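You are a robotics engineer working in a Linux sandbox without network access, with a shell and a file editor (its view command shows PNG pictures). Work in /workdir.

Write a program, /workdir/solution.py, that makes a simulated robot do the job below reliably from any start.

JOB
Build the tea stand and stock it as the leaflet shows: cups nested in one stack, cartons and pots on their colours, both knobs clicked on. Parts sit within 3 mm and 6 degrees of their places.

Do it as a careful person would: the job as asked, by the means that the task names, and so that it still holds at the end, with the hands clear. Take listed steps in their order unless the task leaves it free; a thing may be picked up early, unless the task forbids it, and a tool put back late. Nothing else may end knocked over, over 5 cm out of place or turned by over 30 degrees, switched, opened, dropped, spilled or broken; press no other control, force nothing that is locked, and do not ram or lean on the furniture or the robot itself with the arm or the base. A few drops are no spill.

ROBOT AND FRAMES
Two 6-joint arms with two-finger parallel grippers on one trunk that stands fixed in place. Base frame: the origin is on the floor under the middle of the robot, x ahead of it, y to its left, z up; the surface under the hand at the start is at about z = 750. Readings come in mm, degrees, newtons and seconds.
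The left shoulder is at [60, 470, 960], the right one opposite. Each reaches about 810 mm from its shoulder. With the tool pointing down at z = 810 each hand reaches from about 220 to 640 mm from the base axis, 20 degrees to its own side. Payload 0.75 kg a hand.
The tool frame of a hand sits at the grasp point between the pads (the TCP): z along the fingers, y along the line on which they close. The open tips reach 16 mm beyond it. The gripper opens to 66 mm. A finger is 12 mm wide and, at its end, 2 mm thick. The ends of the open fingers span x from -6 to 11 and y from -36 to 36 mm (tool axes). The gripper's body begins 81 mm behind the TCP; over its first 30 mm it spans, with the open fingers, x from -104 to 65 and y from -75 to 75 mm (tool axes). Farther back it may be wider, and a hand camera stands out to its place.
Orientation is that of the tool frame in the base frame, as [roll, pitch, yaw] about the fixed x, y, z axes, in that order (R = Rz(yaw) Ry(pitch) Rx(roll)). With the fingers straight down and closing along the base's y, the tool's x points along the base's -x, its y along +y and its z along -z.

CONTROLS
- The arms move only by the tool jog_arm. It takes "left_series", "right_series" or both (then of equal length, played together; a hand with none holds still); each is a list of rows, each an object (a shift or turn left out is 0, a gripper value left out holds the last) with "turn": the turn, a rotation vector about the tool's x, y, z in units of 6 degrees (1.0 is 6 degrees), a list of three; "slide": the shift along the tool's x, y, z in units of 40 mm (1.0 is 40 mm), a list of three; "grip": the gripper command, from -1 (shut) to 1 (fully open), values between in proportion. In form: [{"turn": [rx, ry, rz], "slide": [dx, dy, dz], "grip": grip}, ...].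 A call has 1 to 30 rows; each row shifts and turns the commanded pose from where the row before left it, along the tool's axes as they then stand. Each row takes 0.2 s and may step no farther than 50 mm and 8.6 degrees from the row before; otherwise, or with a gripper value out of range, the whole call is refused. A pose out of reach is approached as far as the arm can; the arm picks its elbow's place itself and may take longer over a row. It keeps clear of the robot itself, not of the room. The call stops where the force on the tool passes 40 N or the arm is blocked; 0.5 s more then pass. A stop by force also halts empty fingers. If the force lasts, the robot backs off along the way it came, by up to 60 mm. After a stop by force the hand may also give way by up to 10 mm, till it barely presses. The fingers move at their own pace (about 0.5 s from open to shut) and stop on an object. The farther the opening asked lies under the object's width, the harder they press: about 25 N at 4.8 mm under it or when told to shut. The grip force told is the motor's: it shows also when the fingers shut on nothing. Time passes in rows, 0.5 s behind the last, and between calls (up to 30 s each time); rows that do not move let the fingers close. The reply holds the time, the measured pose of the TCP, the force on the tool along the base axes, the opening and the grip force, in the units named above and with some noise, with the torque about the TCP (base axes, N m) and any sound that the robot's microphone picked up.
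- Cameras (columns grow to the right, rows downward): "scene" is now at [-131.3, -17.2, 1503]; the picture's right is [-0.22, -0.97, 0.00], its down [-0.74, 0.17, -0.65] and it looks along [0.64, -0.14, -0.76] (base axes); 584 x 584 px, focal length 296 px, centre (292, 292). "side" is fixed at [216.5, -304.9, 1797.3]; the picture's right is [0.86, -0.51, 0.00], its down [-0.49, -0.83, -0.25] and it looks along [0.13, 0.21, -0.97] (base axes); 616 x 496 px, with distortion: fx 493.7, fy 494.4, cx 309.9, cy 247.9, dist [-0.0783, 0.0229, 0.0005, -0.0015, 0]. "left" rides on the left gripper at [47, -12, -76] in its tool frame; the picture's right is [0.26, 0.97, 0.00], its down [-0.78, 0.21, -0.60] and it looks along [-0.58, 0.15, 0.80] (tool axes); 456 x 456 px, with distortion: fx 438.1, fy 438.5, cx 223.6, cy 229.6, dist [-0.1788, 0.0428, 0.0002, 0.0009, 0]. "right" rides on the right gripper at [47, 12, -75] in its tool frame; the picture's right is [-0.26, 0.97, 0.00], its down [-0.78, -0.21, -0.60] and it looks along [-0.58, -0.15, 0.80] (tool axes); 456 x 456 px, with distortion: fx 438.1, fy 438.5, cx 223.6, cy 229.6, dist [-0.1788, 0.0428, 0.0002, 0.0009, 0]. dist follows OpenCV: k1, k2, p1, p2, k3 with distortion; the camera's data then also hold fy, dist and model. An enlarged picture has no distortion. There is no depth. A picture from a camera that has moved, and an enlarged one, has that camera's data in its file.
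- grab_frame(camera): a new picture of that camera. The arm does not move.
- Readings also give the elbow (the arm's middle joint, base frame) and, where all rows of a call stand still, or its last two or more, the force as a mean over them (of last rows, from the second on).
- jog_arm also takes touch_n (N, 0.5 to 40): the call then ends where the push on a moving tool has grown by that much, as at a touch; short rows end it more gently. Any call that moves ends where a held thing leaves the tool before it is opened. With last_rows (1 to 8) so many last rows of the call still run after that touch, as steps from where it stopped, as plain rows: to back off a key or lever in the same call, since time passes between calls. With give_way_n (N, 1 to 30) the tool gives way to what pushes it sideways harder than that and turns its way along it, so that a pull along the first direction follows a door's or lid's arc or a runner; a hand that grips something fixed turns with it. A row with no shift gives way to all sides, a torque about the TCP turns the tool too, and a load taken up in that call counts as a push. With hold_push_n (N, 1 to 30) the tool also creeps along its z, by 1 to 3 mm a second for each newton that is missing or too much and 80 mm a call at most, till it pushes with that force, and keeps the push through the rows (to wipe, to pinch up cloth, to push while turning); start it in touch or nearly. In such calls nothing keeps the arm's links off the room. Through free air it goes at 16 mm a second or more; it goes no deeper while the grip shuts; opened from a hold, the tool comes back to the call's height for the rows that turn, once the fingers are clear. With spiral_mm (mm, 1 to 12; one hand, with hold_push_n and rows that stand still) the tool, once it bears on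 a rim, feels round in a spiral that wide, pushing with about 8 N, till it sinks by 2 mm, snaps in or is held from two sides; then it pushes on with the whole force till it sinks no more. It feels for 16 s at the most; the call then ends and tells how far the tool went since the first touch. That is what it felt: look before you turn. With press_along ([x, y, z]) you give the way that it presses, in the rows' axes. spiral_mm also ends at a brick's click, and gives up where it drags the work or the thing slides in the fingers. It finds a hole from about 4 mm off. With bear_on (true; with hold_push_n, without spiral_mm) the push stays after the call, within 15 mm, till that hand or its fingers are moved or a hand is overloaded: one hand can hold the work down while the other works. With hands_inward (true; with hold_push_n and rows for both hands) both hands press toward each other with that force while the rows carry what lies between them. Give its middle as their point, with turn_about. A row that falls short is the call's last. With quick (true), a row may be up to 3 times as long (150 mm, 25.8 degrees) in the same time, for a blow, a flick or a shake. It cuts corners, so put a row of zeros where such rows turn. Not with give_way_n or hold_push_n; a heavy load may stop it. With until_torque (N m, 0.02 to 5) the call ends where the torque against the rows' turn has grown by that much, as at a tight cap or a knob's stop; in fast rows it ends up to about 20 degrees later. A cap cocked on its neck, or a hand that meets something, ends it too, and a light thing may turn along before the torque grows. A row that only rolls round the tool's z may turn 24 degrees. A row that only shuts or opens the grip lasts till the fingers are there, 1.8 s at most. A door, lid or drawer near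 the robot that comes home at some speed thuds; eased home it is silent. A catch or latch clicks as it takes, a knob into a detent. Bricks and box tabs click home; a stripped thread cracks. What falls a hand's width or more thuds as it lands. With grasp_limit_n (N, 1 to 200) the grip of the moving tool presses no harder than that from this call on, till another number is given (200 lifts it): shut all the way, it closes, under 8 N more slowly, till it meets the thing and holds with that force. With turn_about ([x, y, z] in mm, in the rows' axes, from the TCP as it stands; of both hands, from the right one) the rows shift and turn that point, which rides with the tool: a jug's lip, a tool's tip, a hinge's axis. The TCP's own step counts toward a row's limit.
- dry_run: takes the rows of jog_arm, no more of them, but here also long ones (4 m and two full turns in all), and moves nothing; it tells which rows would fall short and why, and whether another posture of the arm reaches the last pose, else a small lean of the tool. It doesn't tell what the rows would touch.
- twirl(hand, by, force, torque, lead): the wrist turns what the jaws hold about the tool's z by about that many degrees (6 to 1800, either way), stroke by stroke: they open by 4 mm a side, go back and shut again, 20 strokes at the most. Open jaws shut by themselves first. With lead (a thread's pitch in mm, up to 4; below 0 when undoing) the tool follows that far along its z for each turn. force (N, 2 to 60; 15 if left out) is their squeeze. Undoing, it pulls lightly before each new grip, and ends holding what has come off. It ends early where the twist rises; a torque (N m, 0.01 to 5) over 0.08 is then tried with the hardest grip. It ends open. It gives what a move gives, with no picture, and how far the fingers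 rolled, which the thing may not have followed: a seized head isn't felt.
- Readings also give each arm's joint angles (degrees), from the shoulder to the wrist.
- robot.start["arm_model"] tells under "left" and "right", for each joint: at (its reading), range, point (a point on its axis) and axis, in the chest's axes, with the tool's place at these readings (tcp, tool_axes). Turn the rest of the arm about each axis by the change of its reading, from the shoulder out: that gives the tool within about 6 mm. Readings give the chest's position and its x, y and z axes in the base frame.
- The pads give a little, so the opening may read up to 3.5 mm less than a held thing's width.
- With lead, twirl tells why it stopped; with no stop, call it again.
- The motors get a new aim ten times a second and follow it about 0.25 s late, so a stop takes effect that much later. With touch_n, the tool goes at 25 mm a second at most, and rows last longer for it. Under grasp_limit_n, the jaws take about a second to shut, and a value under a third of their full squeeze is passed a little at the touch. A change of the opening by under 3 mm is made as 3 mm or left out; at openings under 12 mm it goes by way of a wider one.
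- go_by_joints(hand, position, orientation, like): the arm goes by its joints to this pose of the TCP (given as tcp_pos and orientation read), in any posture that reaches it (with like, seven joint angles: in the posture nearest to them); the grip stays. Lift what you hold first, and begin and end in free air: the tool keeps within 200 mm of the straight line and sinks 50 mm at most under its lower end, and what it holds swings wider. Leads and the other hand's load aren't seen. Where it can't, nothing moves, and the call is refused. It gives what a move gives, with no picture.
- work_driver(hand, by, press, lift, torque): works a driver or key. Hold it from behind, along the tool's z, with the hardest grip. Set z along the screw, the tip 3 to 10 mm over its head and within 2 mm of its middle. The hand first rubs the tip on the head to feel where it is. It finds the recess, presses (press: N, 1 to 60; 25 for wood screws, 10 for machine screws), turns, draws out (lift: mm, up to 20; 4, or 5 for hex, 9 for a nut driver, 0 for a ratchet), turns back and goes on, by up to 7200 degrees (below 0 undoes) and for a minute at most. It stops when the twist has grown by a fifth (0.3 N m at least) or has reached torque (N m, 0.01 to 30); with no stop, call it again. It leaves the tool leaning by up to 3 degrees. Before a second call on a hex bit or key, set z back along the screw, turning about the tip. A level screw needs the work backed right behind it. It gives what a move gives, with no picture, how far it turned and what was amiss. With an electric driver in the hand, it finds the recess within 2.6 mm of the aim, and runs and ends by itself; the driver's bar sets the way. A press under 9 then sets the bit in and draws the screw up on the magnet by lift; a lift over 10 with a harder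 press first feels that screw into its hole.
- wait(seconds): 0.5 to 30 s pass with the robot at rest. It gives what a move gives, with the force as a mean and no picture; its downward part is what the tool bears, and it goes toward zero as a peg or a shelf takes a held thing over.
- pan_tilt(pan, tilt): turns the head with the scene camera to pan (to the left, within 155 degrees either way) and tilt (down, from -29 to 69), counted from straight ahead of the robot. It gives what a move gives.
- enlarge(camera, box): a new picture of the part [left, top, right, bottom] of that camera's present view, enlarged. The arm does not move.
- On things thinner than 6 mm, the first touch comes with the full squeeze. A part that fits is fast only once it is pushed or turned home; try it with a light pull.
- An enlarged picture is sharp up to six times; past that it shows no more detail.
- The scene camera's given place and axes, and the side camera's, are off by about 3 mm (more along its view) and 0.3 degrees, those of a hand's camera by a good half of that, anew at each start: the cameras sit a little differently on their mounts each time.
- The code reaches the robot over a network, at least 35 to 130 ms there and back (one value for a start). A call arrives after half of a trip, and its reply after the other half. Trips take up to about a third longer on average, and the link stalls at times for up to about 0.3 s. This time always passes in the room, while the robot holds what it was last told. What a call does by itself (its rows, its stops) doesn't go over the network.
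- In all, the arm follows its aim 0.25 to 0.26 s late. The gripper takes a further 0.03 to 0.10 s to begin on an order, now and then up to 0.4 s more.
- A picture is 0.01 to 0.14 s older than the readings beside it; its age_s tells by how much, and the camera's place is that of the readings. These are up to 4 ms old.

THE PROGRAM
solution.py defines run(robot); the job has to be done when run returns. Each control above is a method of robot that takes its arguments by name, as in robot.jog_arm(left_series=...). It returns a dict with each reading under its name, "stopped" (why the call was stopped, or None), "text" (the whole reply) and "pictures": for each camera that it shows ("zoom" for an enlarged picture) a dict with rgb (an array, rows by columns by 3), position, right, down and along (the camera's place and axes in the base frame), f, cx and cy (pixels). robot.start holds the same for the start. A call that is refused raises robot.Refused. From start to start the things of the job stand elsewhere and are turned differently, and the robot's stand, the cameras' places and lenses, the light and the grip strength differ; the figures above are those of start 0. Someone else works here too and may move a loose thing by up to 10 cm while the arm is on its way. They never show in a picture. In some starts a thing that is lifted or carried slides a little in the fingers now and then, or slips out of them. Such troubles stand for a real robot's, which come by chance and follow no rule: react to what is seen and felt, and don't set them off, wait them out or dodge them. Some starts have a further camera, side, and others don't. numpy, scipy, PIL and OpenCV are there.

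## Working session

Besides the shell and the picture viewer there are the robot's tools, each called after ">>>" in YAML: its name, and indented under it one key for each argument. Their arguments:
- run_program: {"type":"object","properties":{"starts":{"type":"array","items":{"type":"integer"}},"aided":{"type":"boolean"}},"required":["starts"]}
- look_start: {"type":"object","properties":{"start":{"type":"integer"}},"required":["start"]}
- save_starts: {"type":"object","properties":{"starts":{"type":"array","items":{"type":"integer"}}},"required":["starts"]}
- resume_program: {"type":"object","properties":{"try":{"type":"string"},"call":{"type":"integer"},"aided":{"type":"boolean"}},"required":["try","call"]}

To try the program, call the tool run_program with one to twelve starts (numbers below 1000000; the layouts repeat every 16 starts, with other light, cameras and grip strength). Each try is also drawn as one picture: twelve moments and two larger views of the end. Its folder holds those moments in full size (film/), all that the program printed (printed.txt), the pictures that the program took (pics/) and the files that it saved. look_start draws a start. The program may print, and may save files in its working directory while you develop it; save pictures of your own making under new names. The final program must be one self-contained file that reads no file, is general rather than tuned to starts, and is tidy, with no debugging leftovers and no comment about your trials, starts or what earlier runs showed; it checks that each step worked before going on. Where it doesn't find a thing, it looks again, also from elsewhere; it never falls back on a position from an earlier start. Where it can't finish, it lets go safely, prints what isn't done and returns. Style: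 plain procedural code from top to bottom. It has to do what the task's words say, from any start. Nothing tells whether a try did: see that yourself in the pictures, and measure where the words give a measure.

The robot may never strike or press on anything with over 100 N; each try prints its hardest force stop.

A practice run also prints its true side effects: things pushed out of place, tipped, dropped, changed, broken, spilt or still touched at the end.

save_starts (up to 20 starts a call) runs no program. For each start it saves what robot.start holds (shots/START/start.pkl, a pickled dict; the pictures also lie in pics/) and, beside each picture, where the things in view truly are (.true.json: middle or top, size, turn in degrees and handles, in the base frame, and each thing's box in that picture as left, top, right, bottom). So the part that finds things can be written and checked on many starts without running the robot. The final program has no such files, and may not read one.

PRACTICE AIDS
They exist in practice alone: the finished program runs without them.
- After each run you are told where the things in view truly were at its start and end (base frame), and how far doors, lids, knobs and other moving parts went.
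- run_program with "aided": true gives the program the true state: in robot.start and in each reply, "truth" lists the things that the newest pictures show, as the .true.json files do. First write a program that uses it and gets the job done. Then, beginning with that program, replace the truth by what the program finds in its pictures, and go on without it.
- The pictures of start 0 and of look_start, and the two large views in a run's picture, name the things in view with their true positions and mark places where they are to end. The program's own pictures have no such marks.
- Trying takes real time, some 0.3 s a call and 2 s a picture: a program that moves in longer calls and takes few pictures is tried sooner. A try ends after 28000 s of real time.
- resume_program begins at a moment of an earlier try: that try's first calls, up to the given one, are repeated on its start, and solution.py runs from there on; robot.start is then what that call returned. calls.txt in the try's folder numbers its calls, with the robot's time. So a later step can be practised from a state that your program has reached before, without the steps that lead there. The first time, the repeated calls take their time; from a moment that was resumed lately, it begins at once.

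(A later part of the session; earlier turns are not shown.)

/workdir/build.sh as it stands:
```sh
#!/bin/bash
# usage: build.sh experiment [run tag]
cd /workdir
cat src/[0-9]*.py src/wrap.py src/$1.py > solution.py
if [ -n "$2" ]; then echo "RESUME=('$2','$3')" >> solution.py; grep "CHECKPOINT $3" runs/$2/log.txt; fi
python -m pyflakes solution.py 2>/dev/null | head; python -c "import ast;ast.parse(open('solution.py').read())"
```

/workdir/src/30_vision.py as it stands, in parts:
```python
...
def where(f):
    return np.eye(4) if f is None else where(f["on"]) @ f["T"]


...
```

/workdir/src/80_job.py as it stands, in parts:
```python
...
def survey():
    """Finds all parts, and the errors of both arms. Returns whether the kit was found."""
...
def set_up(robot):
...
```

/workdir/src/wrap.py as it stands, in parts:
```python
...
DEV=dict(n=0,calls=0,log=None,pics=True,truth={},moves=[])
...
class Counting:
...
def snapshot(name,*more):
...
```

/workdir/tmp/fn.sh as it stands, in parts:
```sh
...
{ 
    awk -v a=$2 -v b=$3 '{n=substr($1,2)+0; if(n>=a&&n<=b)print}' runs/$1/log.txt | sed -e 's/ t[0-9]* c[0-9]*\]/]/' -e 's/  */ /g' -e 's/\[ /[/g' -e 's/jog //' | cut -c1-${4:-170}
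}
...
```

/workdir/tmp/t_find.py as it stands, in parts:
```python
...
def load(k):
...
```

```bash
cd /workdir; for s in 2 14 1 12 6 8; do echo "== $s"; grep -E "AFTER|PRESS|release|FILL|ERR|PLAN" runs/046_start$s/log.txt | sed -e 's/ t[0-9]* c[0-9]*\]/]/' -e 's/  */ /g' | cut -c1-130; done
```

```text
== 2
[55] PLAN cup cup 1 right cost 0.1 at [ 0. 29. 58.] w2 along [ 0.03 0.17 -0.98]
[112] release [-0.3 -0.18 0.16 -0. 0.31 -0.02]
[118] AFTER True [-0.23 -0.06 0.16 0.51 0.29 -0.01]
[118] FILL 0 cup True
[118] PLAN cup cup 2 right cost 1.4 at [ 0. -29. 58.] w2 along [ 0.38 0.34 -0.86]
[170] release [ 0.01 -0.12 13. 0. -2.12 -0.21]
[176] AFTER True [-0.88 0.59 2.12 0.18 0.23 -0. ]
[176] PRESS cup 2 [-90.49 1.05 32.95 -0.18 0.33 135. ]
[194] AFTER True [-1.46 0.09 0.87 0.21 0.18 -0. ]
[194] FILL 1 cup True
[194] PLAN cup cup 5 left cost 1.6 at [ 0. 29. 58.] w2 along [-0.43 0.28 -0.86]
[250] release [ 0.66 -0.38 13.75 -1.04 0.5 0.04]
[256] AFTER True [ 0.06 -0.02 0.28 -0.17 -0.1 -0. ]
[256] FILL 2 cup True
[256] PLAN cup cup 3 left cost 1.6 at [ 0. 29. 58.] w2 along [-0.5 -0.11 -0.86]
[311] release [ 2.27 0.62 10.51 0.45 -1.36 0.01]
[317] AFTER True [ 0.03 0.46 3.12 0.66 -0.04 0.01]
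[317] PRESS cup 3 [ -89.01 0.42 60.65 0.06 -0.96 -164.98]
[339] AFTER True [ 0.76 0.68 0.5 -0.51 -0.18 -0. ]
[339] FILL 3 cup True
[339] PLAN cup cup 4 left cost 1.6 at [ 0. 29. 58.] w2 along [-0.22 -0.58 -0.79]
[388] release [ 1.49 1.17 13.96 0.06 -0.51 -0.01]
[394] AFTER True [ 0.52 0.39 0.68 -0. -0.77 -0. ]
[394] PRESS cup 4 [-89.97 -0.46 71.48 1.21 -0. 179.99]
[412] AFTER True [ 3.94 1.64 1.03 -3.93 1.35 -0.02]
[412] FILL 4 cup True
== 14
[53] PLAN cup cup 5 left cost 0.1 at [ 0. 29. 58.] w2 along [ 0.09 -0.15 -0.98]
[108] release [-0.21 -1.07 0.05 0.16 0.42 -0.19]
[114] AFTER True [-0. -0.65 -0.04 0.66 0.08 0. ]
[114] FILL 0 cup True
[114] PLAN cup cup 3 left cost 0.9 at [ 0. -29. 58.] w2 along [ 0.26 -0.11 -0.96]
[150] PLAN cup cup 1 left cost 0.9 at [ 0. -29. 58.] w2 along [ 0.22 -0.17 -0.96]
[196] release [ 1.98 -0.35 14.08 -0.65 -1.4 0.1 ]
[202] AFTER True [ 0.05 -0.5 2.78 -0.49 -0.04 0.01]
[202] PRESS cup 1 [-88.81 -0.03 33.29 -0.49 -0.04 0.01]
[220] AFTER True [-0.46 -0.83 2.17 -0.11 -1.18 0.03]
[220] FILL 1 cup True
[220] PLAN cup cup 3 left cost 0.8 at [ 0. 29. 58.] w2 along [ 0.22 -0.18 -0.96]
[267] release [-0.32 0.04 14.36 -0.38 -1.02 -0.19]
[273] AFTER True [-0.47 -0.12 0.16 -0.04 0.61 0.01]
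[273] FILL 2 cup True
[273] PLAN cup cup 4 left cost 1.0 at [ 0. -29. 58.] w2 along [-0.1 0.26 -0.96]
[321] release [ 0.34 -0.45 13.97 0.71 0.92 -0.02]
[327] AFTER True [ 0.36 -0.16 1.04 -0.48 -0.03 -0. ]
[327] PRESS cup 4 [-90.56 -0.43 58.76 -0.4 0.35 -90. ]
[346] AFTER True [-0.02 0.03 -1.12 0.36 -0.66 0.02]
[346] FILL 3 cup True
[346] PLAN cup cup 2 left cost 1.0 at [ 0. 29. 58.] w2 along [ 0.27 -0.29 -0.92]
[396] release [ 0.83 -0.29 13.2 -0.26 -1.24 -0.16]
[402] AFTER True [-0.74 -0.23 1.37 -0.22 0.58 0.01]
[402] PRESS cup 2 [-90.61 0.07 70.46 -0.57 0.35 75.01]
[421] AFTER True [-0.13 3.48 1.43 -3.17 0.4 -0.02]
[421] FILL 4 cup True
== 1
[56] PLAN cup cup 4 left cost 0.3 at [ 0. 29. 58.] w2 along [ 0.34 -0.2 -0.92]
[115] release [ 1.48 -0.83 1.02 -0.57 -1.1 -0.48]
[122] AFTER True [ 0.74 -0.82 0.02 -0.07 0.41 0. ]
[122] FILL 0 cup True
[122] PLAN cup cup 1 left cost 1.4 at [ 0. -29. 58.] w2 along [-0.04 0.51 -0.86]
[176] release [ 1.35 0.43 9.11 0.79 -0.14 -0.26]
[182] AFTER True [ 1.37 -1.27 0.26 -0.22 0.14 -0.01]
[182] FILL 1 cup True
[182] PLAN cup cup 3 left cost 1.4 at [ 0. 29. 58.] w2 along [-0.51 0.02 -0.86]
[230] release [ 0.55 0.3 13.71 -0.73 -0.45 -0.12]
[236] AFTER True [ 0.56 -0.14 1.66 -0.18 -0.15 -0. ]
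[236] FILL 2 cup True
[236] PLAN cup cup 5 left cost 1.4 at [ 0. 29. 58.] w2 along [-0.38 -0.35 -0.86]
[285] release [ 0.71 -0.18 10.43 -0.27 -0.58 -0.37]
[291] AFTER True [ 0.87 0.58 3.3 0.07 -0.57 -0. ]
[291] PRESS cup 5 [-89.59 -0.3 61.41 0.89 0.1 179.99]
[308] AFTER True [ 0.82 1.15 1.37 -0.12 -0.33 0. ]
[308] FILL 3 cup True
[308] PLAN cup cup 2 left cost 1.4 at [ 0. 29. 58.] w2 along [-0.28 -0.44 -0.86]
[354] release [ 1.19 0.38 13.57 -0.45 0.1 0.06]
[360] AFTER True [ 0.59 -0.06 0.59 -0.25 -0.57 -0.01]
[360] PRESS cup 2 [ -89.99 -0.86 72.99 -0.87 0.25 -165. ]
[378] AFTER True [-0.25 -1.41 -0.33 0.24 -0.25 0. ]
[378] PRESS cup 2 [ -89.53 0.67 72.07 -0.32 -0.39 -165. ]
[395] AFTER True [ 2.95 3.23 0.85 -2.25 2.1 0.02]
[395] FILL 4 cup True
== 12
[54] PLAN cup cup 1 right cost 1.8 at [ 0. 29. 58.] w2 along [ 0.26 0.66 -0.7 ]
[117] release [ 0.7 1.22 -0.11 -0.48 0.01 0.06]
[123] AFTER True [ 0.94 0.09 -0.29 -0.52 0.02 0. ]
[123] FILL 0 cup True
[123] PLAN cup cup 2 right cost 9.6 at [ 0. 29. 59.] w2 along [ 0.28 0.82 -0.5 ]
[173] release [-0.38 -0.83 12.51 -0.32 -0.33 -0.18]
[179] AFTER True [-0.01 -0.08 3.06 -0.36 -0.03 -0. ]
[179] PRESS cup 2 [-89.76 -1.1 33.23 -0.31 0.25 -90. ]
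[198] AFTER True [-1.16 -0.01 2.88 -0.36 -0.37 -0. ]
[198] FILL 1 cup True
[198] PLAN cup cup 4 left cost 9.0 at [ 0. -29. 58.] w2 along [ 0.62 0.68 -0.38]
[259] release [ 0.98 1.22 7.13 2.28 -2.1 -0.31]
[265] AFTER True [ 0.56 0.94 0.34 -0.63 0.39 0. ]
[265] PRESS cup 4 [ -89.81 0.33 46.2 0.45 0.99 -164.99]
[289] AFTER False [ 0. -0. 0. 0. 0. 0.]
[319] PLAN cup cup 3 left cost 9.1 at [ 0. -29. 58.] w2 along [ 0.42 0.82 -0.39]
[378] release [ 1.46 -0.87 15.79 9.12 -2.28 -0.19]
[383] AFTER True [ 1.19 -2.04 14.83 9.41 -3.14 -0.06]
[383] PRESS cup 3 [ -91.17 4.24 60.72 -2.73 -14.14 -164.49]
[399] ERR call cap
== 6
[52] PLAN cup cup 5 left cost 0.0 at [ 0. 29. 58.] w2 along [-0.03 -0.11 -0.99]
[108] release [ 0.49 -1.49 1.01 -0.5 -0.12 -0.22]
[114] AFTER True [ 0.27 -1.4 0.39 -0.35 0.34 0.01]
[114] FILL 0 cup True
[114] PLAN cup cup 4 left cost 0.5 at [ 0. 29. 58.] w2 along [-0.03 -0.12 -0.99]
[163] release [-1.77 -0.14 12.91 -0.69 1.33 -0.45]
[169] AFTER True [-0.52 0.17 2.76 0.09 0.37 0.01]
[169] PRESS cup 4 [-88.86 -0.71 33.72 -0.34 0.33 120.01]
[187] AFTER True [-0.58 0.95 2.6 -0.2 0.37 0.01]
[187] FILL 1 cup True
[187] PLAN cup cup 2 left cost 0.5 at [ 0. 29. 58.] w2 along [-0.07 -0.11 -0.99]
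[237] release [-0.97 -0.71 9.36 -0.67 -0.07 -0.36]
[243] AFTER True [-0.27 -0.04 1.9 0.03 0.5 0.02]
[243] PRESS cup 2 [-90.1 -1.28 48.18 -0.5 0.34 120.02]
[262] AFTER True [-0.15 -0.08 0.38 0.05 0.35 0.01]
[262] FILL 2 cup True
[262] PLAN cup cup 1 left cost 0.6 at [ 0. -29. 58.] w2 along [ 0.1 0.05 -0.99]
[310] release [ 0.79 -0.31 13.1 0.85 -0.28 0.06]
[316] AFTER True [ 0.43 -0.49 3.28 -0.42 -0.31 0.01]
[316] PRESS cup 1 [-90.03 -1.56 62.56 -0.52 -0.13 -44.99]
[337] AFTER True [ 0.32 -0.31 1.39 -0.3 -0.2 0.01]
[337] PRESS cup 1 [-89.98 -1.36 60.68 -0.36 -0.07 -44.99]
[355] AFTER True [-0.45 1.01 1.1 -0.53 -0.58 0.01]
[355] FILL 3 cup True
[355] PLAN cup cup 3 left cost 0.7 at [ 0. 29. 58.] w2 along [ 0.09 -0.15 -0.98]
[410] release [-1.17 -0.88 13.76 -0.99 0.04 -0.08]
[415] AFTER True [-0.61 -0.26 2.93 -0.14 0.55 0.02]
[415] PRESS cup 3 [-89.25 0.51 75.84 -0.6 0.26 105.02]
[434] AFTER True [-1.12 -0.46 1.41 0.28 0.08 0.02]
[434] PRESS cup 3 [-88.93 0.07 74.32 0.13 0.31 105.02]
[452] AFTER True [-1.14 -0.5 0.38 0.32 0.09 0.01]
[452] FILL 4 cup True
== 8
[54] PLAN cup cup 4 left cost 0.0 at [ 0. 29. 58.] w2 along [-0. -0.12 -0.99]
[109] release [ 0.73 0.25 -0.15 -0.03 0.42 0.12]
[115] AFTER True [ 0.27 -0.48 -0.11 -0.29 0.26 0.01]
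[115] FILL 0 cup True
[115] PLAN cup cup 2 left cost 0.5 at [ 0. -29. 58.] w2 along [ 0.08 0.08 -0.99]
[151] PLAN cup cup 3 left cost 0.5 at [ 0. 29. 58.] w2 along [-0. -0.12 -0.99]
[196] release [-2.37 -1.07 14.3 -0.24 0.88 0.09]
[202] AFTER True [-0.52 -0.48 2.98 -0.45 0.27 0.01]
[202] PRESS cup 3 [-89.59 -0.03 33.53 -0.51 0.14 30.01]
[220] AFTER True [-1.49 -0.25 2.61 -0.6 -0.33 0.01]
[220] FILL 1 cup True
[220] PLAN cup cup 2 left cost 0.5 at [ 0. 29. 58.] w2 along [-0.04 -0.12 -0.99]
[271] release [-0.41 -0.45 13.43 0.14 -0.25 -0.31]
[277] AFTER True [-0.25 -0.42 0.56 -0.4 0.4 0.01]
[277] PRESS cup 2 [-90.88 -0.58 46.58 -0.57 0.15 60.01]
[295] AFTER True [-0.32 -0.56 -0.73 0.51 0.44 -0. ]
[295] FILL 2 cup True
[295] PLAN cup cup 5 left cost 0.5 at [ 0. -29. 58.] w2 along [ 0.06 0.1 -0.99]
[343] release [ 0.04 -1.04 14.06 0. 0.58 -0.02]
[349] AFTER True [-0.34 -0.58 0.96 -0.46 0.25 0.02]
[349] PRESS cup 5 [-90.3 -0.89 58.78 -0.54 0.05 45.02]
[368] AFTER True [-0.41 -0.34 0.32 -0.62 0. 0.02]
[368] FILL 3 cup True
[368] PLAN cup cup 1 left cost 0.5 at [ 0. 29. 58.] w2 along [-0.04 -0.12 -0.99]
[415] release [-0.32 0.07 13.66 0.3 0.16 0.09]
[420] AFTER True [-0.46 -0.38 2.87 -0.38 0.52 0.01]
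[420] PRESS cup 1 [-91.12 -0.9 73.65 -0.56 0.35 45.01]
[439] AFTER True [-0.26 -0.61 1.63 -0.43 0.45 0.02]
[439] PRESS cup 1 [-90.82 -0.92 72.41 -0.58 0.26 45.02]
[460] AFTER True [ 0.44 -0.49 1.69 0.58 0.77 -0. ]
[460] FILL 4 cup True
```

```bash
cd /workdir; for s in 3 4 6 7 8 9; do echo "== $s"; grep -E "STACK (dropped|free)" runs/044_start$s/log.txt | sed -e 's/ t[0-9]* c[0-9]*\]/]/' -e 's/  */ /g' | cut -c1-130; done; ls start0 start0/pics; python -c "
import json;d=json.load(open('shots/0/pics/000_scene.true.json'));print(d.keys());print([t for t in d['things'] if 'cup' in t['name']][0]);print({k:v for k,v in d.items() if k!='things'})"
```

```text
== 3
[171] STACK dropped F -2 z0 804 yaw0 -88 16.0/9
[198] STACK free F -8 z0 804 yaw0 -88 14.0/8
[255] STACK dropped F -3 z0 804 yaw0 -87 15.0/8 15.0/8
[284] STACK free F -8 z0 804 yaw0 -88 14.0/8 13.0/8
[378] STACK dropped F -3 z0 804 yaw0 -88 15.0/8 14.0/7 16.0/9
[405] STACK free F -6 z0 804 yaw0 -94 15.0/8 14.0/5 13.0/8
[463] STACK dropped F -2 z0 804 yaw0 -94 15.0/8 15.0/5 14.0/7 16.0/10
[493] STACK free F -6 z0 804 yaw0 -92 15.0/8 15.0/5 14.0/7 14.0/11
== 4
[177] STACK dropped F -2 z0 804 yaw0 -147 16.0/8
[205] STACK free F -9 z0 804 yaw0 -140 16.0/9
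[286] STACK dropped F -1 z0 804 yaw0 -137 15.0/8 16.0/7
[318] STACK free F-10 z0 804 yaw0 -138 15.0/8 14.0/6
[374] STACK dropped F -3 z0 804 yaw0 -141 15.0/8 15.0/6 15.0/12
[405] STACK free F -8 z0 806 yaw0 -146 14.0/7 14.0/4 13.0/17
[464] STACK dropped F -0 z0 804 yaw0 -145 15.0/8 14.0/3 13.0/0 16.0/6
[496] STACK free F -9 z0 804 yaw0 -144 15.0/7 14.0/3 12.0/0 13.0/2
== 6
[161] STACK dropped F -2 z0 804 yaw0 -75 15.0/14
[184] STACK free F -9 z0 804 yaw0 -68 15.0/14
[241] STACK dropped F -4 z0 804 yaw0 -71 15.0/15 13.0/0
[258] STACK free F -9 z0 804 yaw0 -71 14.0/15 13.0/0
[313] STACK dropped F -2 z0 804 yaw0 -72 14.0/16 13.0/0 14.0/17
[335] STACK free F -9 z0 808 yaw0 -72 12.0/0 12.0/0 13.0/0
[394] STACK dropped F -2 z0 805 yaw0 -73 13.0/0 12.0/0 12.0/0 16.0/10
[410] STACK free F -9 z0 804 yaw0 -73 12.0/0 13.0/0 12.0/0 16.0/11
== 7
[170] STACK dropped F -2 z0 804 yaw0 67 13.0/0
[185] STACK free F -9 z0 804 yaw0 67 13.0/0
[238] STACK dropped F -3 z0 804 yaw0 67 13.0/0 13.0/0
[253] STACK free F -9 z0 804 yaw0 68 12.0/0 13.0/0
[308] STACK dropped F -4 z0 804 yaw0 68 13.0/0 13.0/0 13.0/0
[324] STACK free F -8 z0 804 yaw0 67 12.0/0 13.0/0 13.0/0
[379] STACK dropped F -2 z0 804 yaw0 67 13.0/0 13.0/0 13.0/0 14.0/2
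[403] STACK free F -9 z0 804 yaw0 76 12.0/0 13.0/0 12.0/0 13.0/0
== 8
[165] STACK dropped F -1 z0 804 yaw0 -118 16.0/10
[190] STACK free F -9 z0 804 yaw0 -112 16.0/10
[243] STACK dropped F -0 z0 804 yaw0 -112 16.0/10 13.0/17
[259] STACK free F -8 z0 804 yaw0 -112 15.0/9 14.0/0
[318] STACK dropped F -1 z0 804 yaw0 -115 16.0/10 13.0/0 13.0/0
[333] STACK free F -8 z0 804 yaw0 -116 15.0/11 13.0/0 13.0/0
[390] STACK dropped F -2 z0 804 yaw0 -115 15.0/10 13.0/0 13.0/0 14.0/1
[408] STACK free F -5 z0 804 yaw0 -117 15.0/10 13.0/0 12.0/0 13.0/0
== 9
[162] STACK dropped F -3 z0 804 yaw0 -89 15.0/3
[182] STACK free F-10 z0 806 yaw0 -82 14.0/3
[237] STACK dropped F -1 z0 804 yaw0 -80 14.0/2 14.0/0
[263] STACK free F -9 z0 808 yaw0 -69 13.0/2 13.0/0
[331] STACK dropped F -2 z0 806 yaw0 -66 12.0/0 13.0/0 13.0/0
[349] STACK free F-10 z0 806 yaw0 -66 12.0/0 13.0/0 13.0/0
[409] STACK dropped F -0 z0 804 yaw0 -66 12.0/0 13.0/0 12.0/0 13.0/1
[424] STACK free F -6 z0 804 yaw0 -70 12.0/0 13.0/0 12.0/0 13.0/0
start0:
pics

start0/pics:
000_left.json
000_left.png
000_right.json
000_right.png
000_scene.json
000_scene.png
000_side.json
000_side.png
dict_keys(['time_s', 'things'])
{'name': 'small tea cup', 'centre': [321.0, 199.0, 786.0], 'size': [61.0, 61.0, 62.0], 'yaw': -145.0, 'tilt': 0, 'foot_top_z': [755.0, 817.0], 'box': [162, 338, 189, 366]}
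{'time_s': 0.0}
```

View /workdir/runs/046_start14/film.png

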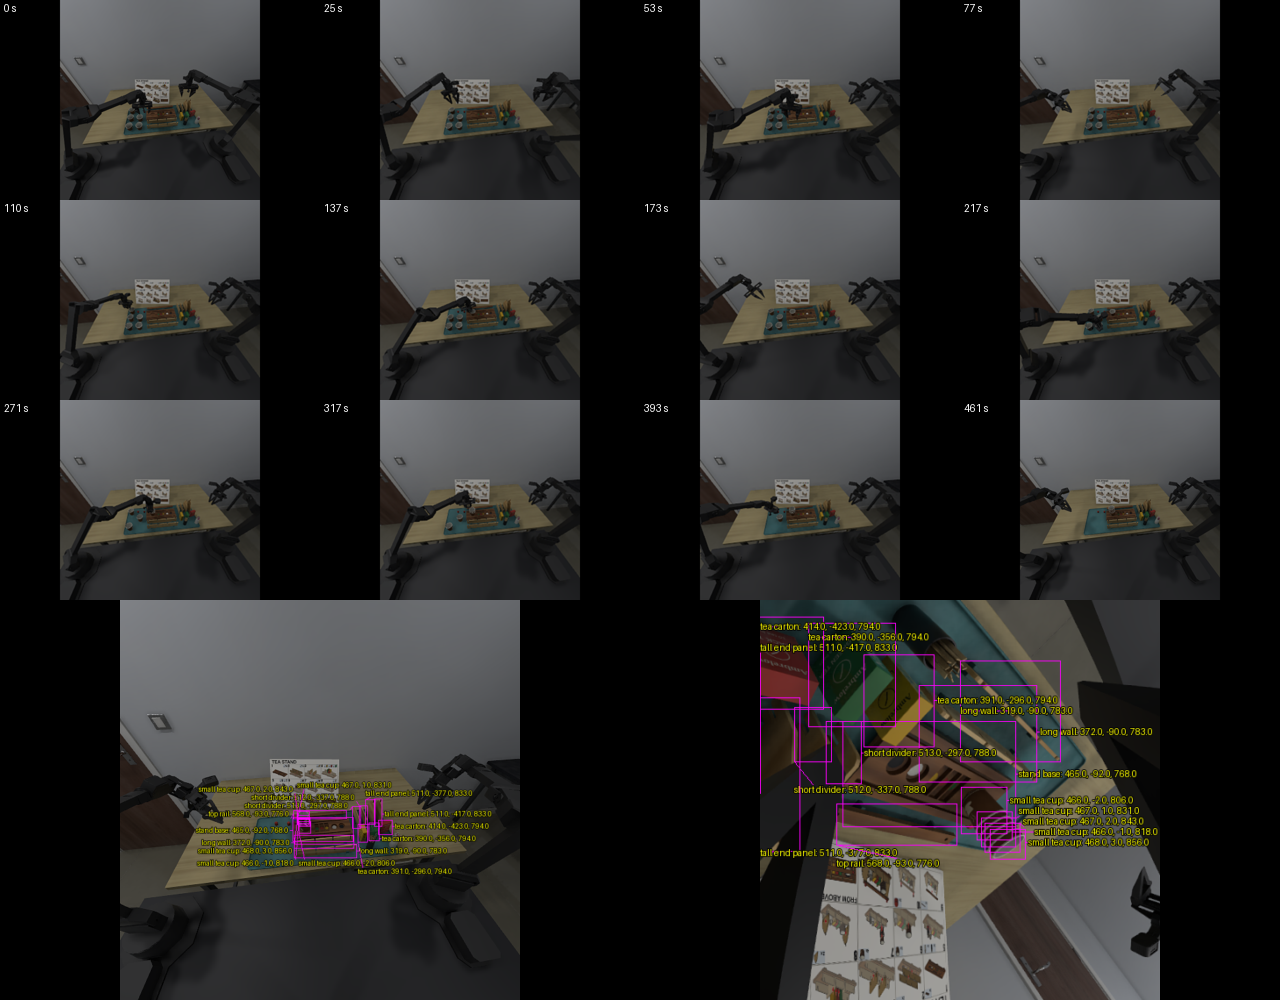

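```bash
cd /workdir; . tmp/fn.sh; brief 046_start6 114 170 140 | head -30; python - <<'EOF'
import cv2,numpy as np,glob,os
fs=sorted(glob.glob('/workdir/runs/046_start6/pics/*.png'),key=lambda f:int(os.path.basename(f).split('_')[0]))
fs=[f for f in fs if 114<int(os.path.basename(f).split('_')[0])<172]
print([os.path.basename(f) for f in fs])
a=[]
for f in fs[:12]:
    im=cv2.imread(f).astype(float); im=(255*np.clip(im/np.percentile(im,99),0,1)**.8).astype(np.uint8); a.append(cv2.resize(im,(456,456),interpolation=cv2.INTER_AREA))
while len(a)%4: a.append(0*a[0])
cv2.imwrite('/workdir/tmp/a.jpg',np.vstack([np.hstack(a[i:i+4]) for i in range(0,len(a),4)]))
EOF
```

```text
[114] look 20 s0.96 r0.93 l1.00 corr 0.1 
[114] AFTER True [0.27 -1.4 0.39 -0.35 0.34 0.01]
[114] CARRY True
[114] FILL 0 cup True
[114] PLAN cup cup 4 left cost 0.5 at [0. 29. 58.] w2 along [-0.03 -0.12 -0.99]
[121] look 21 s0.96 r0.94 l0.97 corr 0.5 
[130] look 22 s0.97 r0.94 l0.98 corr 0.2 
[136] grasp off [-0.6 -0. -0.6] w 1.2
[140] look 23 s0.96 r0.93 l0.95 corr 0.1 slip [-0.2 -0.2 0.5 -0.7 -0.5 -0.7] 0.96[72, 85, 22] at 
[140] PICK cup 4 True 1.2
[146] look 24 s0.96 r0.92 l1.00 corr 0.4 slip [-0.3 0.2 -0.3 0.1 0.3 0. ] 0.96[40, 74, 26] at [2.23 -0.83 81.75 -0.03 0.48 0.01] 
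[153] lower 52.6 True [0.79 0.15 52.36 -0.17 -0.53 0.11]
[160] lower 14.0 True [-0.44 0.52 13.19 -0.38 -0.46 -0.3 ]
[160] ENTER (0, 0) [-0.44 0.52 13.19 -0.38 -0.46 -0.3 ]
[163] look 25 s0.96 r0.93 l1.00 corr 0.3 slip [-1.9 -0.4 0.2 -0.3 1.8 -0.1] 1.00[25, 51, 21] at [-2.56 0.21 13.04 -0.69 1.33 -0.45] 
[163] SEAT True
[163] release [-1.77 -0.14 12.91 -0.69 1.33 -0.45]
[169] look 26 s0.96 r0.92 l0.99 corr 0.4 
[169] AFTER True [-0.52 0.17 2.76 0.09 0.37 0.01]
[169] PRESS cup 4 [-88.86 -0.71 33.72 -0.34 0.33 120.01]
['125_zoom.png', '126_zoom.png', '127_left.png', '132_zoom.png', '133_zoom.png', '134_left.png', '140_zoom.png', '141_zoom.png', '142_left.png', '149_zoom.png', '150_zoom.png', '151_left.png', '160_zoom.png', '161_zoom.png', '162_left.png', '167_zoom.png', '168_zoom.png', '169_left.png']
```

View /workdir/tmp/a.jpg

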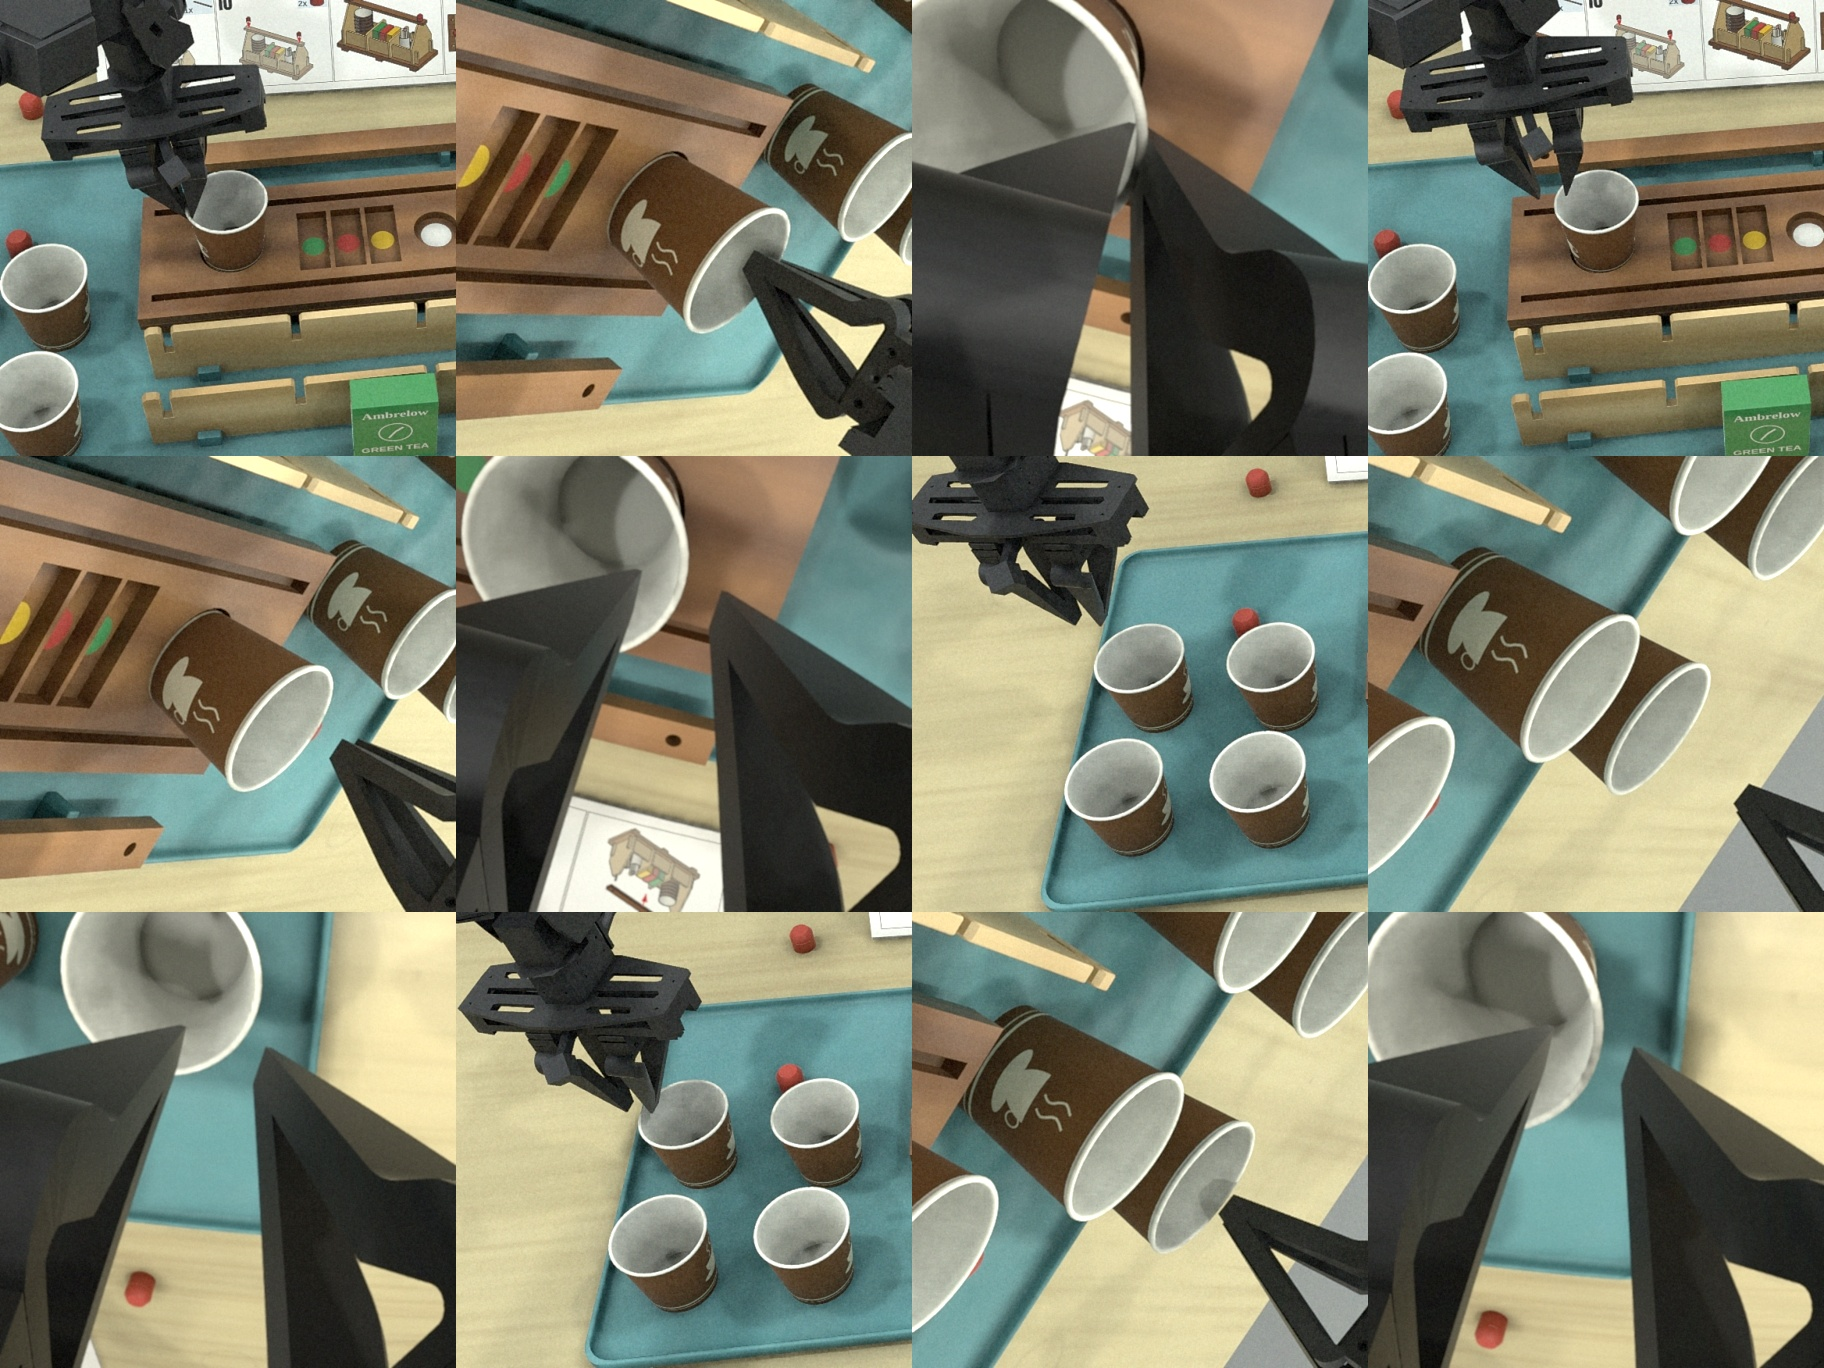

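```bash
cd /workdir; cat > src/e23.py <<'EOF'
_explain=explain
def explain(view,thing=None):
    if thing is None: DEV.setdefault('views',[]).append(view)
    _explain(view,thing)
def run(robot):
    robot=Counting(robot); set_up(robot); survey()
    V=[dict({k:v for k,v in v.items() if k in('rgb','f','fy','cx','cy','dist','camera')},C=where(v['frame']),robot=[(i,where(b)) for i,b in enumerate(v['robot'])]) for v in DEV['views']]
    pickle.dump(V,open('views.pkl','wb')); snapshot('cp_0a.pkl')
EOF
./build.sh e23
```

```text
(no output)
```

>>> run_program:
  starts: [0,2,7,8,12,15]

```text
start 0: the program ran to its end; ended at 87 s after 53 calls; force stops 0; side effects: none; picture: runs/047_start0/film.png
truly, at the start (base frame, mm): stand base middle [467.0, -141.0, 768.0], turned -91.0 degrees; long wall middle [374.0, -139.0, 783.0], turned -91.0 degrees; long wall middle [321.0, -139.0, 783.0], turned -91.0 degrees; short divider middle [515.0, -347.0, 788.0], turned -91.0 degrees; short divider middle [514.0, -387.0, 788.0], turned -91.0 degrees; tall end panel middle [514.0, -427.0, 833.0], turned -91.0 degrees; tall end panel middle [513.0, -467.0, 833.0], turned -91.0 degrees; top rail middle [570.0, -142.0, 776.0], turned -91.0 degrees; small tea cup middle [321.0, 199.0, 786.0], turned -145.0 degrees; small tea cup middle [441.0, 175.0, 786.0], turned -91.0 degrees; small tea cup middle [548.0, 196.0, 786.0], turned 22.0 degrees; small tea cup middle [355.0, 57.0, 786.0], turned 1.0 degrees; small tea cup middle [429.0, 82.0, 786.0], turned -91.0 degrees; tea carton middle [392.0, -405.0, 794.0], turned -91.0 degrees; tea carton middle [391.0, -465.0, 794.0], turned -91.0 degrees; tea carton middle [410.0, -345.0, 794.0], turned 149.0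 degrees
truly, at the end (base frame, mm): stand base middle [467.0, -141.0, 768.0], turned -91.0 degrees; long wall middle [374.0, -139.0, 783.0], turned -91.0 degrees; long wall middle [321.0, -139.0, 783.0], turned -91.0 degrees; short divider middle [515.0, -347.0, 788.0], turned -91.0 degrees; short divider middle [514.0, -387.0, 788.0], turned -91.0 degrees; tall end panel middle [514.0, -427.0, 833.0], turned -91.0 degrees; tall end panel middle [513.0, -467.0, 833.0], turned -91.0 degrees; top rail middle [570.0, -142.0, 776.0], turned -91.0 degrees; small tea cup middle [321.0, 199.0, 786.0], turned -145.0 degrees; small tea cup middle [441.0, 175.0, 786.0], turned -91.0 degrees; small tea cup middle [548.0, 196.0, 786.0], turned 22.0 degrees; small tea cup middle [355.0, 57.0, 786.0], turned 1.0 degrees; small tea cup middle [429.0, 82.0, 786.0], turned -91.0 degrees; tea carton middle [392.0, -405.0, 794.0], turned -91.0 degrees; tea carton middle [391.0, -465.0, 794.0], turned -91.0 degrees; tea carton middle [410.0, -345.0, 794.0], turned 149.0 degrees

start 2: the program ran to its end; ended at 90 s after 54 calls; force stops 0; side effects: none; picture: runs/047_start2/film.png
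truly, at the start (base frame, mm): stand base middle [481.0, -142.0, 768.0], turned -90.0 degrees; long wall middle [388.0, -142.0, 783.0], turned -90.0 degrees; long wall middle [335.0, -142.0, 783.0], turned -90.0 degrees; short divider middle [533.0, -347.0, 788.0], turned -90.0 degrees; short divider middle [533.0, -387.0, 788.0], turned -90.0 degrees; tall end panel middle [534.0, -427.0, 833.0], turned -90.0 degrees; tall end panel middle [534.0, -467.0, 833.0], turned -90.0 degrees; top rail middle [584.0, -141.0, 776.0], turned -90.0 degrees; small tea cup middle [319.0, 178.0, 786.0], turned 171.0 degrees; small tea cup middle [450.0, 200.0, 786.0], turned 152.0 degrees; small tea cup middle [542.0, 196.0, 786.0], turned 6.0 degrees; small tea cup middle [345.0, 80.0, 786.0], turned -90.0 degrees; small tea cup middle [440.0, 80.0, 786.0], turned -90.0 degrees; tea carton middle [336.0, -462.0, 794.0], turned 58.0 degrees; tea carton middle [350.0, -526.0, 789.0], turned -91.0 degrees; tea carton middle [411.0, -347.0, 794.0], turned -90.0 degrees
truly, at the end (base frame, mm): stand base middle [481.0, -142.0, 768.0], turned -90.0 degrees; long wall middle [388.0, -142.0, 783.0], turned -90.0 degrees; long wall middle [335.0, -142.0, 783.0], turned -90.0 degrees; short divider middle [533.0, -347.0, 788.0], turned -90.0 degrees; short divider middle [533.0, -387.0, 788.0], turned -90.0 degrees; tall end panel middle [534.0, -427.0, 833.0], turned -90.0 degrees; tall end panel middle [534.0, -467.0, 833.0], turned -90.0 degrees; top rail middle [584.0, -141.0, 776.0], turned -90.0 degrees; small tea cup middle [319.0, 178.0, 786.0], turned 171.0 degrees; small tea cup middle [450.0, 200.0, 786.0], turned 152.0 degrees; small tea cup middle [542.0, 196.0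, 786.0], turned 6.0 degrees; small tea cup middle [345.0, 80.0, 786.0], turned -90.0 degrees; small tea cup middle [440.0, 80.0, 786.0], turned -90.0 degrees; tea carton middle [336.0, -462.0, 794.0], turned 58.0 degrees; tea carton middle [350.0, -526.0, 789.0], turned -91.0 degrees; tea carton middle [411.0, -347.0, 794.0], turned -90.0 degrees

start 7: the program ran to its end; ended at 87 s after 54 calls; force stops 0; side effects: none; picture: runs/047_start7/film.png
truly, at the start (base frame, mm): stand base middle [484.0, -40.0, 768.0], turned -90.0 degrees; long wall middle [391.0, -40.0, 783.0], turned -90.0 degrees; long wall middle [338.0, -40.0, 783.0], turned -90.0 degrees; short divider middle [535.0, -245.0, 788.0], turned -90.0 degrees; short divider middle [535.0, -285.0, 788.0], turned -90.0 degrees; tall end panel middle [535.0, -325.0, 833.0], turned -90.0 degrees; tall end panel middle [535.0, -365.0, 833.0], turned -90.0 degrees; top rail middle [587.0, -40.0, 776.0], turned -90.0 degrees; small tea cup middle [376.0, 288.0, 786.0], turned 56.0 degrees; small tea cup middle [475.0, 276.0, 786.0], turned 80.0 degrees; small tea cup middle [571.0, 280.0, 786.0], turned 129.0 degrees; small tea cup middle [323.0, 154.0, 786.0], turned 1.0 degrees; small tea cup middle [443.0, 182.0, 786.0], turned -90.0 degrees; tea carton middle [413.0, -305.0, 794.0], turned -90.0 degrees; tea carton middle [413.0, -365.0, 794.0], turned -90.0 degrees; tea carton middle [413.0, -245.0, 794.0], turned -90.0 degrees
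truly, at the end (base frame, mm): stand base middle [484.0, -40.0, 768.0], turned -90.0 degrees; long wall middle [391.0, -40.0, 783.0], turned -90.0 degrees; long wall middle [338.0, -40.0, 783.0], turned -90.0 degrees; short divider middle [535.0, -245.0, 788.0], turned -90.0 degrees; short divider middle [535.0, -285.0, 788.0], turned -90.0 degrees; tall end panel middle [535.0, -325.0, 833.0], turned -90.0 degrees; tall end panel middle [535.0, -365.0, 833.0], turned -90.0 degrees; top rail middle [587.0, -40.0, 776.0], turned -90.0 degrees; small tea cup middle [376.0, 288.0, 786.0], turned 56.0 degrees; small tea cup middle [475.0, 276.0, 786.0], turned 80.0 degrees; small tea cup middle [571.0, 280.0, 786.0], turned 129.0 degrees; small tea cup middle [323.0, 154.0, 786.0], turned 1.0 degrees; small tea cup middle [443.0, 182.0, 786.0], turned -90.0 degrees; tea carton middle [413.0, -305.0, 794.0], turned -90.0 degrees; tea carton middle [413.0, -365.0, 794.0], turned -90.0 degrees; tea carton middle [413.0, -245.0, 794.0], turned -90.0 degrees

start 8: the program ran to its end; ended at 86 s after 53 calls; force stops 0; side effects: none; picture: runs/047_start8/film.png
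truly, at the start (base frame, mm): stand base middle [463.0, 42.0, 768.0], turned -90.0 degrees; long wall middle [370.0, 42.0, 783.0], turned -90.0 degrees; long wall middle [317.0, 43.0, 783.0], turned -90.0 degrees; short divider middle [513.0, -163.0, 788.0], turned -90.0 degrees; short divider middle [513.0, -203.0, 788.0], turned -90.0 degrees; tall end panel middle [513.0, -243.0, 833.0], turned -90.0 degrees; tall end panel middle [513.0, -283.0, 833.0], turned -90.0 degrees; top rail middle [566.0, 41.0, 776.0], turned -90.0 degrees; small tea cup middle [356.0, 384.0, 786.0], turned -61.0 degrees; small tea cup middle [453.0, 343.0, 786.0], turned 81.0 degrees; small tea cup middle [552.0, 336.0, 786.0], turned -87.0 degrees; small tea cup middle [328.0, 265.0, 786.0], turned -90.0 degrees; small tea cup middle [423.0, 264.0, 786.0], turned -90.0 degrees; tea carton middle [391.0, -223.0, 794.0], turned -90.0 degrees; tea carton middle [388.0, -305.0, 794.0], turned -108.0 degrees; tea carton middle [363.0, -153.0, 794.0], turned -167.0 degrees
truly, at the end (base frame, mm): stand base middle [463.0, 42.0, 768.0], turned -90.0 degrees; long wall middle [370.0, 42.0, 783.0], turned -90.0 degrees; long wall middle [317.0, 43.0, 783.0], turned -90.0 degrees; short divider middle [513.0, -163.0, 788.0], turned -90.0 degrees; short divider middle [513.0, -203.0, 788.0], turned -90.0 degrees; tall end panel middle [513.0, -243.0, 833.0], turned -90.0 degrees; tall end panel middle [513.0, -283.0, 833.0], turned -90.0 degrees; top rail middle [566.0, 41.0, 776.0], turned -90.0 degrees; small tea cup middle [356.0, 384.0, 786.0], turned -61.0 degrees; small tea cup middle [453.0, 343.0, 786.0], turned 81.0 degrees; small tea cup middle [552.0, 336.0, 786.0], turned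 -87.0 degrees; small tea cup middle [328.0, 265.0, 786.0], turned -90.0 degrees; small tea cup middle [423.0, 264.0, 786.0], turned -90.0 degrees; tea carton middle [391.0, -223.0, 794.0], turned -90.0 degrees; tea carton middle [388.0, -305.0, 794.0], turned -108.0 degrees; tea carton middle [363.0, -153.0, 794.0], turned -167.0 degrees

start 12: the program ran to its end; ended at 83 s after 53 calls; force stops 0; side effects: none; picture: runs/047_start12/film.png
truly, at the start (base frame, mm): stand base middle [533.0, -56.0, 768.0], turned 91.0 degrees; long wall middle [441.0, -40.0, 783.0], turned -90.0 degrees; long wall middle [388.0, -40.0, 783.0], turned -90.0 degrees; short divider middle [585.0, -245.0, 788.0], turned -90.0 degrees; short divider middle [585.0, -285.0, 788.0], turned -90.0 degrees; tall end panel middle [585.0, -325.0, 833.0], turned -90.0 degrees; tall end panel middle [585.0, -365.0, 833.0], turned -90.0 degrees; top rail middle [637.0, -40.0, 776.0], turned -90.0 degrees; small tea cup middle [383.0, 273.0, 786.0], turned 52.0 degrees; small tea cup middle [519.0, 282.0, 786.0], turned -166.0 degrees; small tea cup middle [618.0, 263.0, 786.0], turned -81.0 degrees; small tea cup middle [389.0, 174.0, 786.0], turned 5.0 degrees; small tea cup middle [481.0, 162.0, 786.0], turned 16.0 degrees; tea carton middle [326.0, -68.0, 789.0], turned -5.0 degrees; tea carton middle [469.0, -301.0, 794.0], turned -118.0 degrees; tea carton middle [463.0, -245.0, 794.0], turned -90.0 degrees
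truly, at the end (base frame, mm): stand base middle [533.0, -56.0, 768.0], turned 91.0 degrees; long wall middle [441.0, -40.0, 783.0], turned -90.0 degrees; long wall middle [388.0, -40.0, 783.0], turned -90.0 degrees; short divider middle [585.0, -245.0, 788.0], turned -90.0 degrees; short divider middle [585.0, -285.0, 788.0], turned -90.0 degrees; tall end panel middle [585.0, -325.0, 833.0], turned -90.0 degrees; tall end panel middle [585.0, -365.0, 833.0], turned -90.0 degrees; top rail middle [637.0, -40.0, 776.0], turned -90.0 degrees; small tea cup middle [383.0, 273.0, 786.0], turned 52.0 degrees; small tea cup middle [519.0, 282.0, 786.0], turned -166.0 degrees; small tea cup middle [618.0, 263.0, 786.0], turned -81.0 degrees; small tea cup middle [389.0, 174.0, 786.0], turned 5.0 degrees; small tea cup middle [481.0, 162.0, 786.0], turned 16.0 degrees; tea carton middle [326.0, -68.0, 789.0], turned -5.0 degrees; tea carton middle [469.0, -301.0, 794.0], turned -118.0 degrees; tea carton middle [463.0, -245.0, 794.0], turned -90.0 degrees

start 15: the program ran to its end; ended at 84 s after 52 calls; force stops 0; side effects: none; picture: runs/047_start15/film.png
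truly, at the start (base frame, mm): stand base middle [518.0, 15.0, 768.0], turned -92.0 degrees; long wall middle [425.0, 17.0, 783.0], turned -92.0 degrees; long wall middle [372.0, 19.0, 783.0], turned -92.0 degrees; short divider middle [564.0, -191.0, 788.0], turned -92.0 degrees; short divider middle [562.0, -231.0, 788.0], turned -92.0 degrees; tall end panel middle [561.0, -271.0, 833.0], turned -92.0 degrees; tall end panel middle [560.0, -311.0, 833.0], turned -92.0 degrees; top rail middle [621.0, 12.0, 776.0], turned -92.0 degrees; small tea cup middle [387.0, 349.0, 786.0], turned 97.0 degrees; small tea cup middle [496.0, 331.0, 786.0], turned -92.0 degrees; small tea cup middle [579.0, 331.0, 786.0], turned -81.0 degrees; small tea cup middle [401.0, 253.0, 786.0], turned 14.0 degrees; small tea cup middle [483.0, 238.0, 786.0], turned -92.0 degrees; tea carton middle [458.0, -243.0, 794.0], turned -91.0 degrees; tea carton middle [438.0, -308.0, 794.0], turned -92.0 degrees; tea carton middle [442.0, -188.0, 794.0], turned -92.0 degrees
truly, at the end (base frame, mm): stand base middle [518.0, 15.0, 768.0], turned -92.0 degrees; long wall middle [425.0, 17.0, 783.0], turned -92.0 degrees; long wall middle [372.0, 19.0, 783.0], turned -92.0 degrees; short divider middle [564.0, -191.0, 788.0], turned -92.0 degrees; short divider middle [562.0, -231.0, 788.0], turned -92.0 degrees; tall end panel middle [561.0, -271.0, 833.0], turned -92.0 degrees; tall end panel middle [560.0, -311.0, 833.0], turned -92.0 degrees; top rail middle [621.0, 12.0, 776.0], turned -92.0 degrees; small tea cup middle [387.0, 349.0, 786.0], turned 97.0 degrees; small tea cup middle [496.0, 331.0, 786.0], turned -92.0 degrees; small tea cup middle [579.0, 331.0, 786.0], turned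 -81.0 degrees; small tea cup middle [401.0, 253.0, 786.0], turned 14.0 degrees; small tea cup middle [483.0, 238.0, 786.0], turned -92.0 degrees; tea carton middle [458.0, -243.0, 794.0], turned -91.0 degrees; tea carton middle [438.0, -308.0, 794.0], turned -92.0 degrees; tea carton middle [442.0, -188.0, 794.0], turned -92.0 degrees
```

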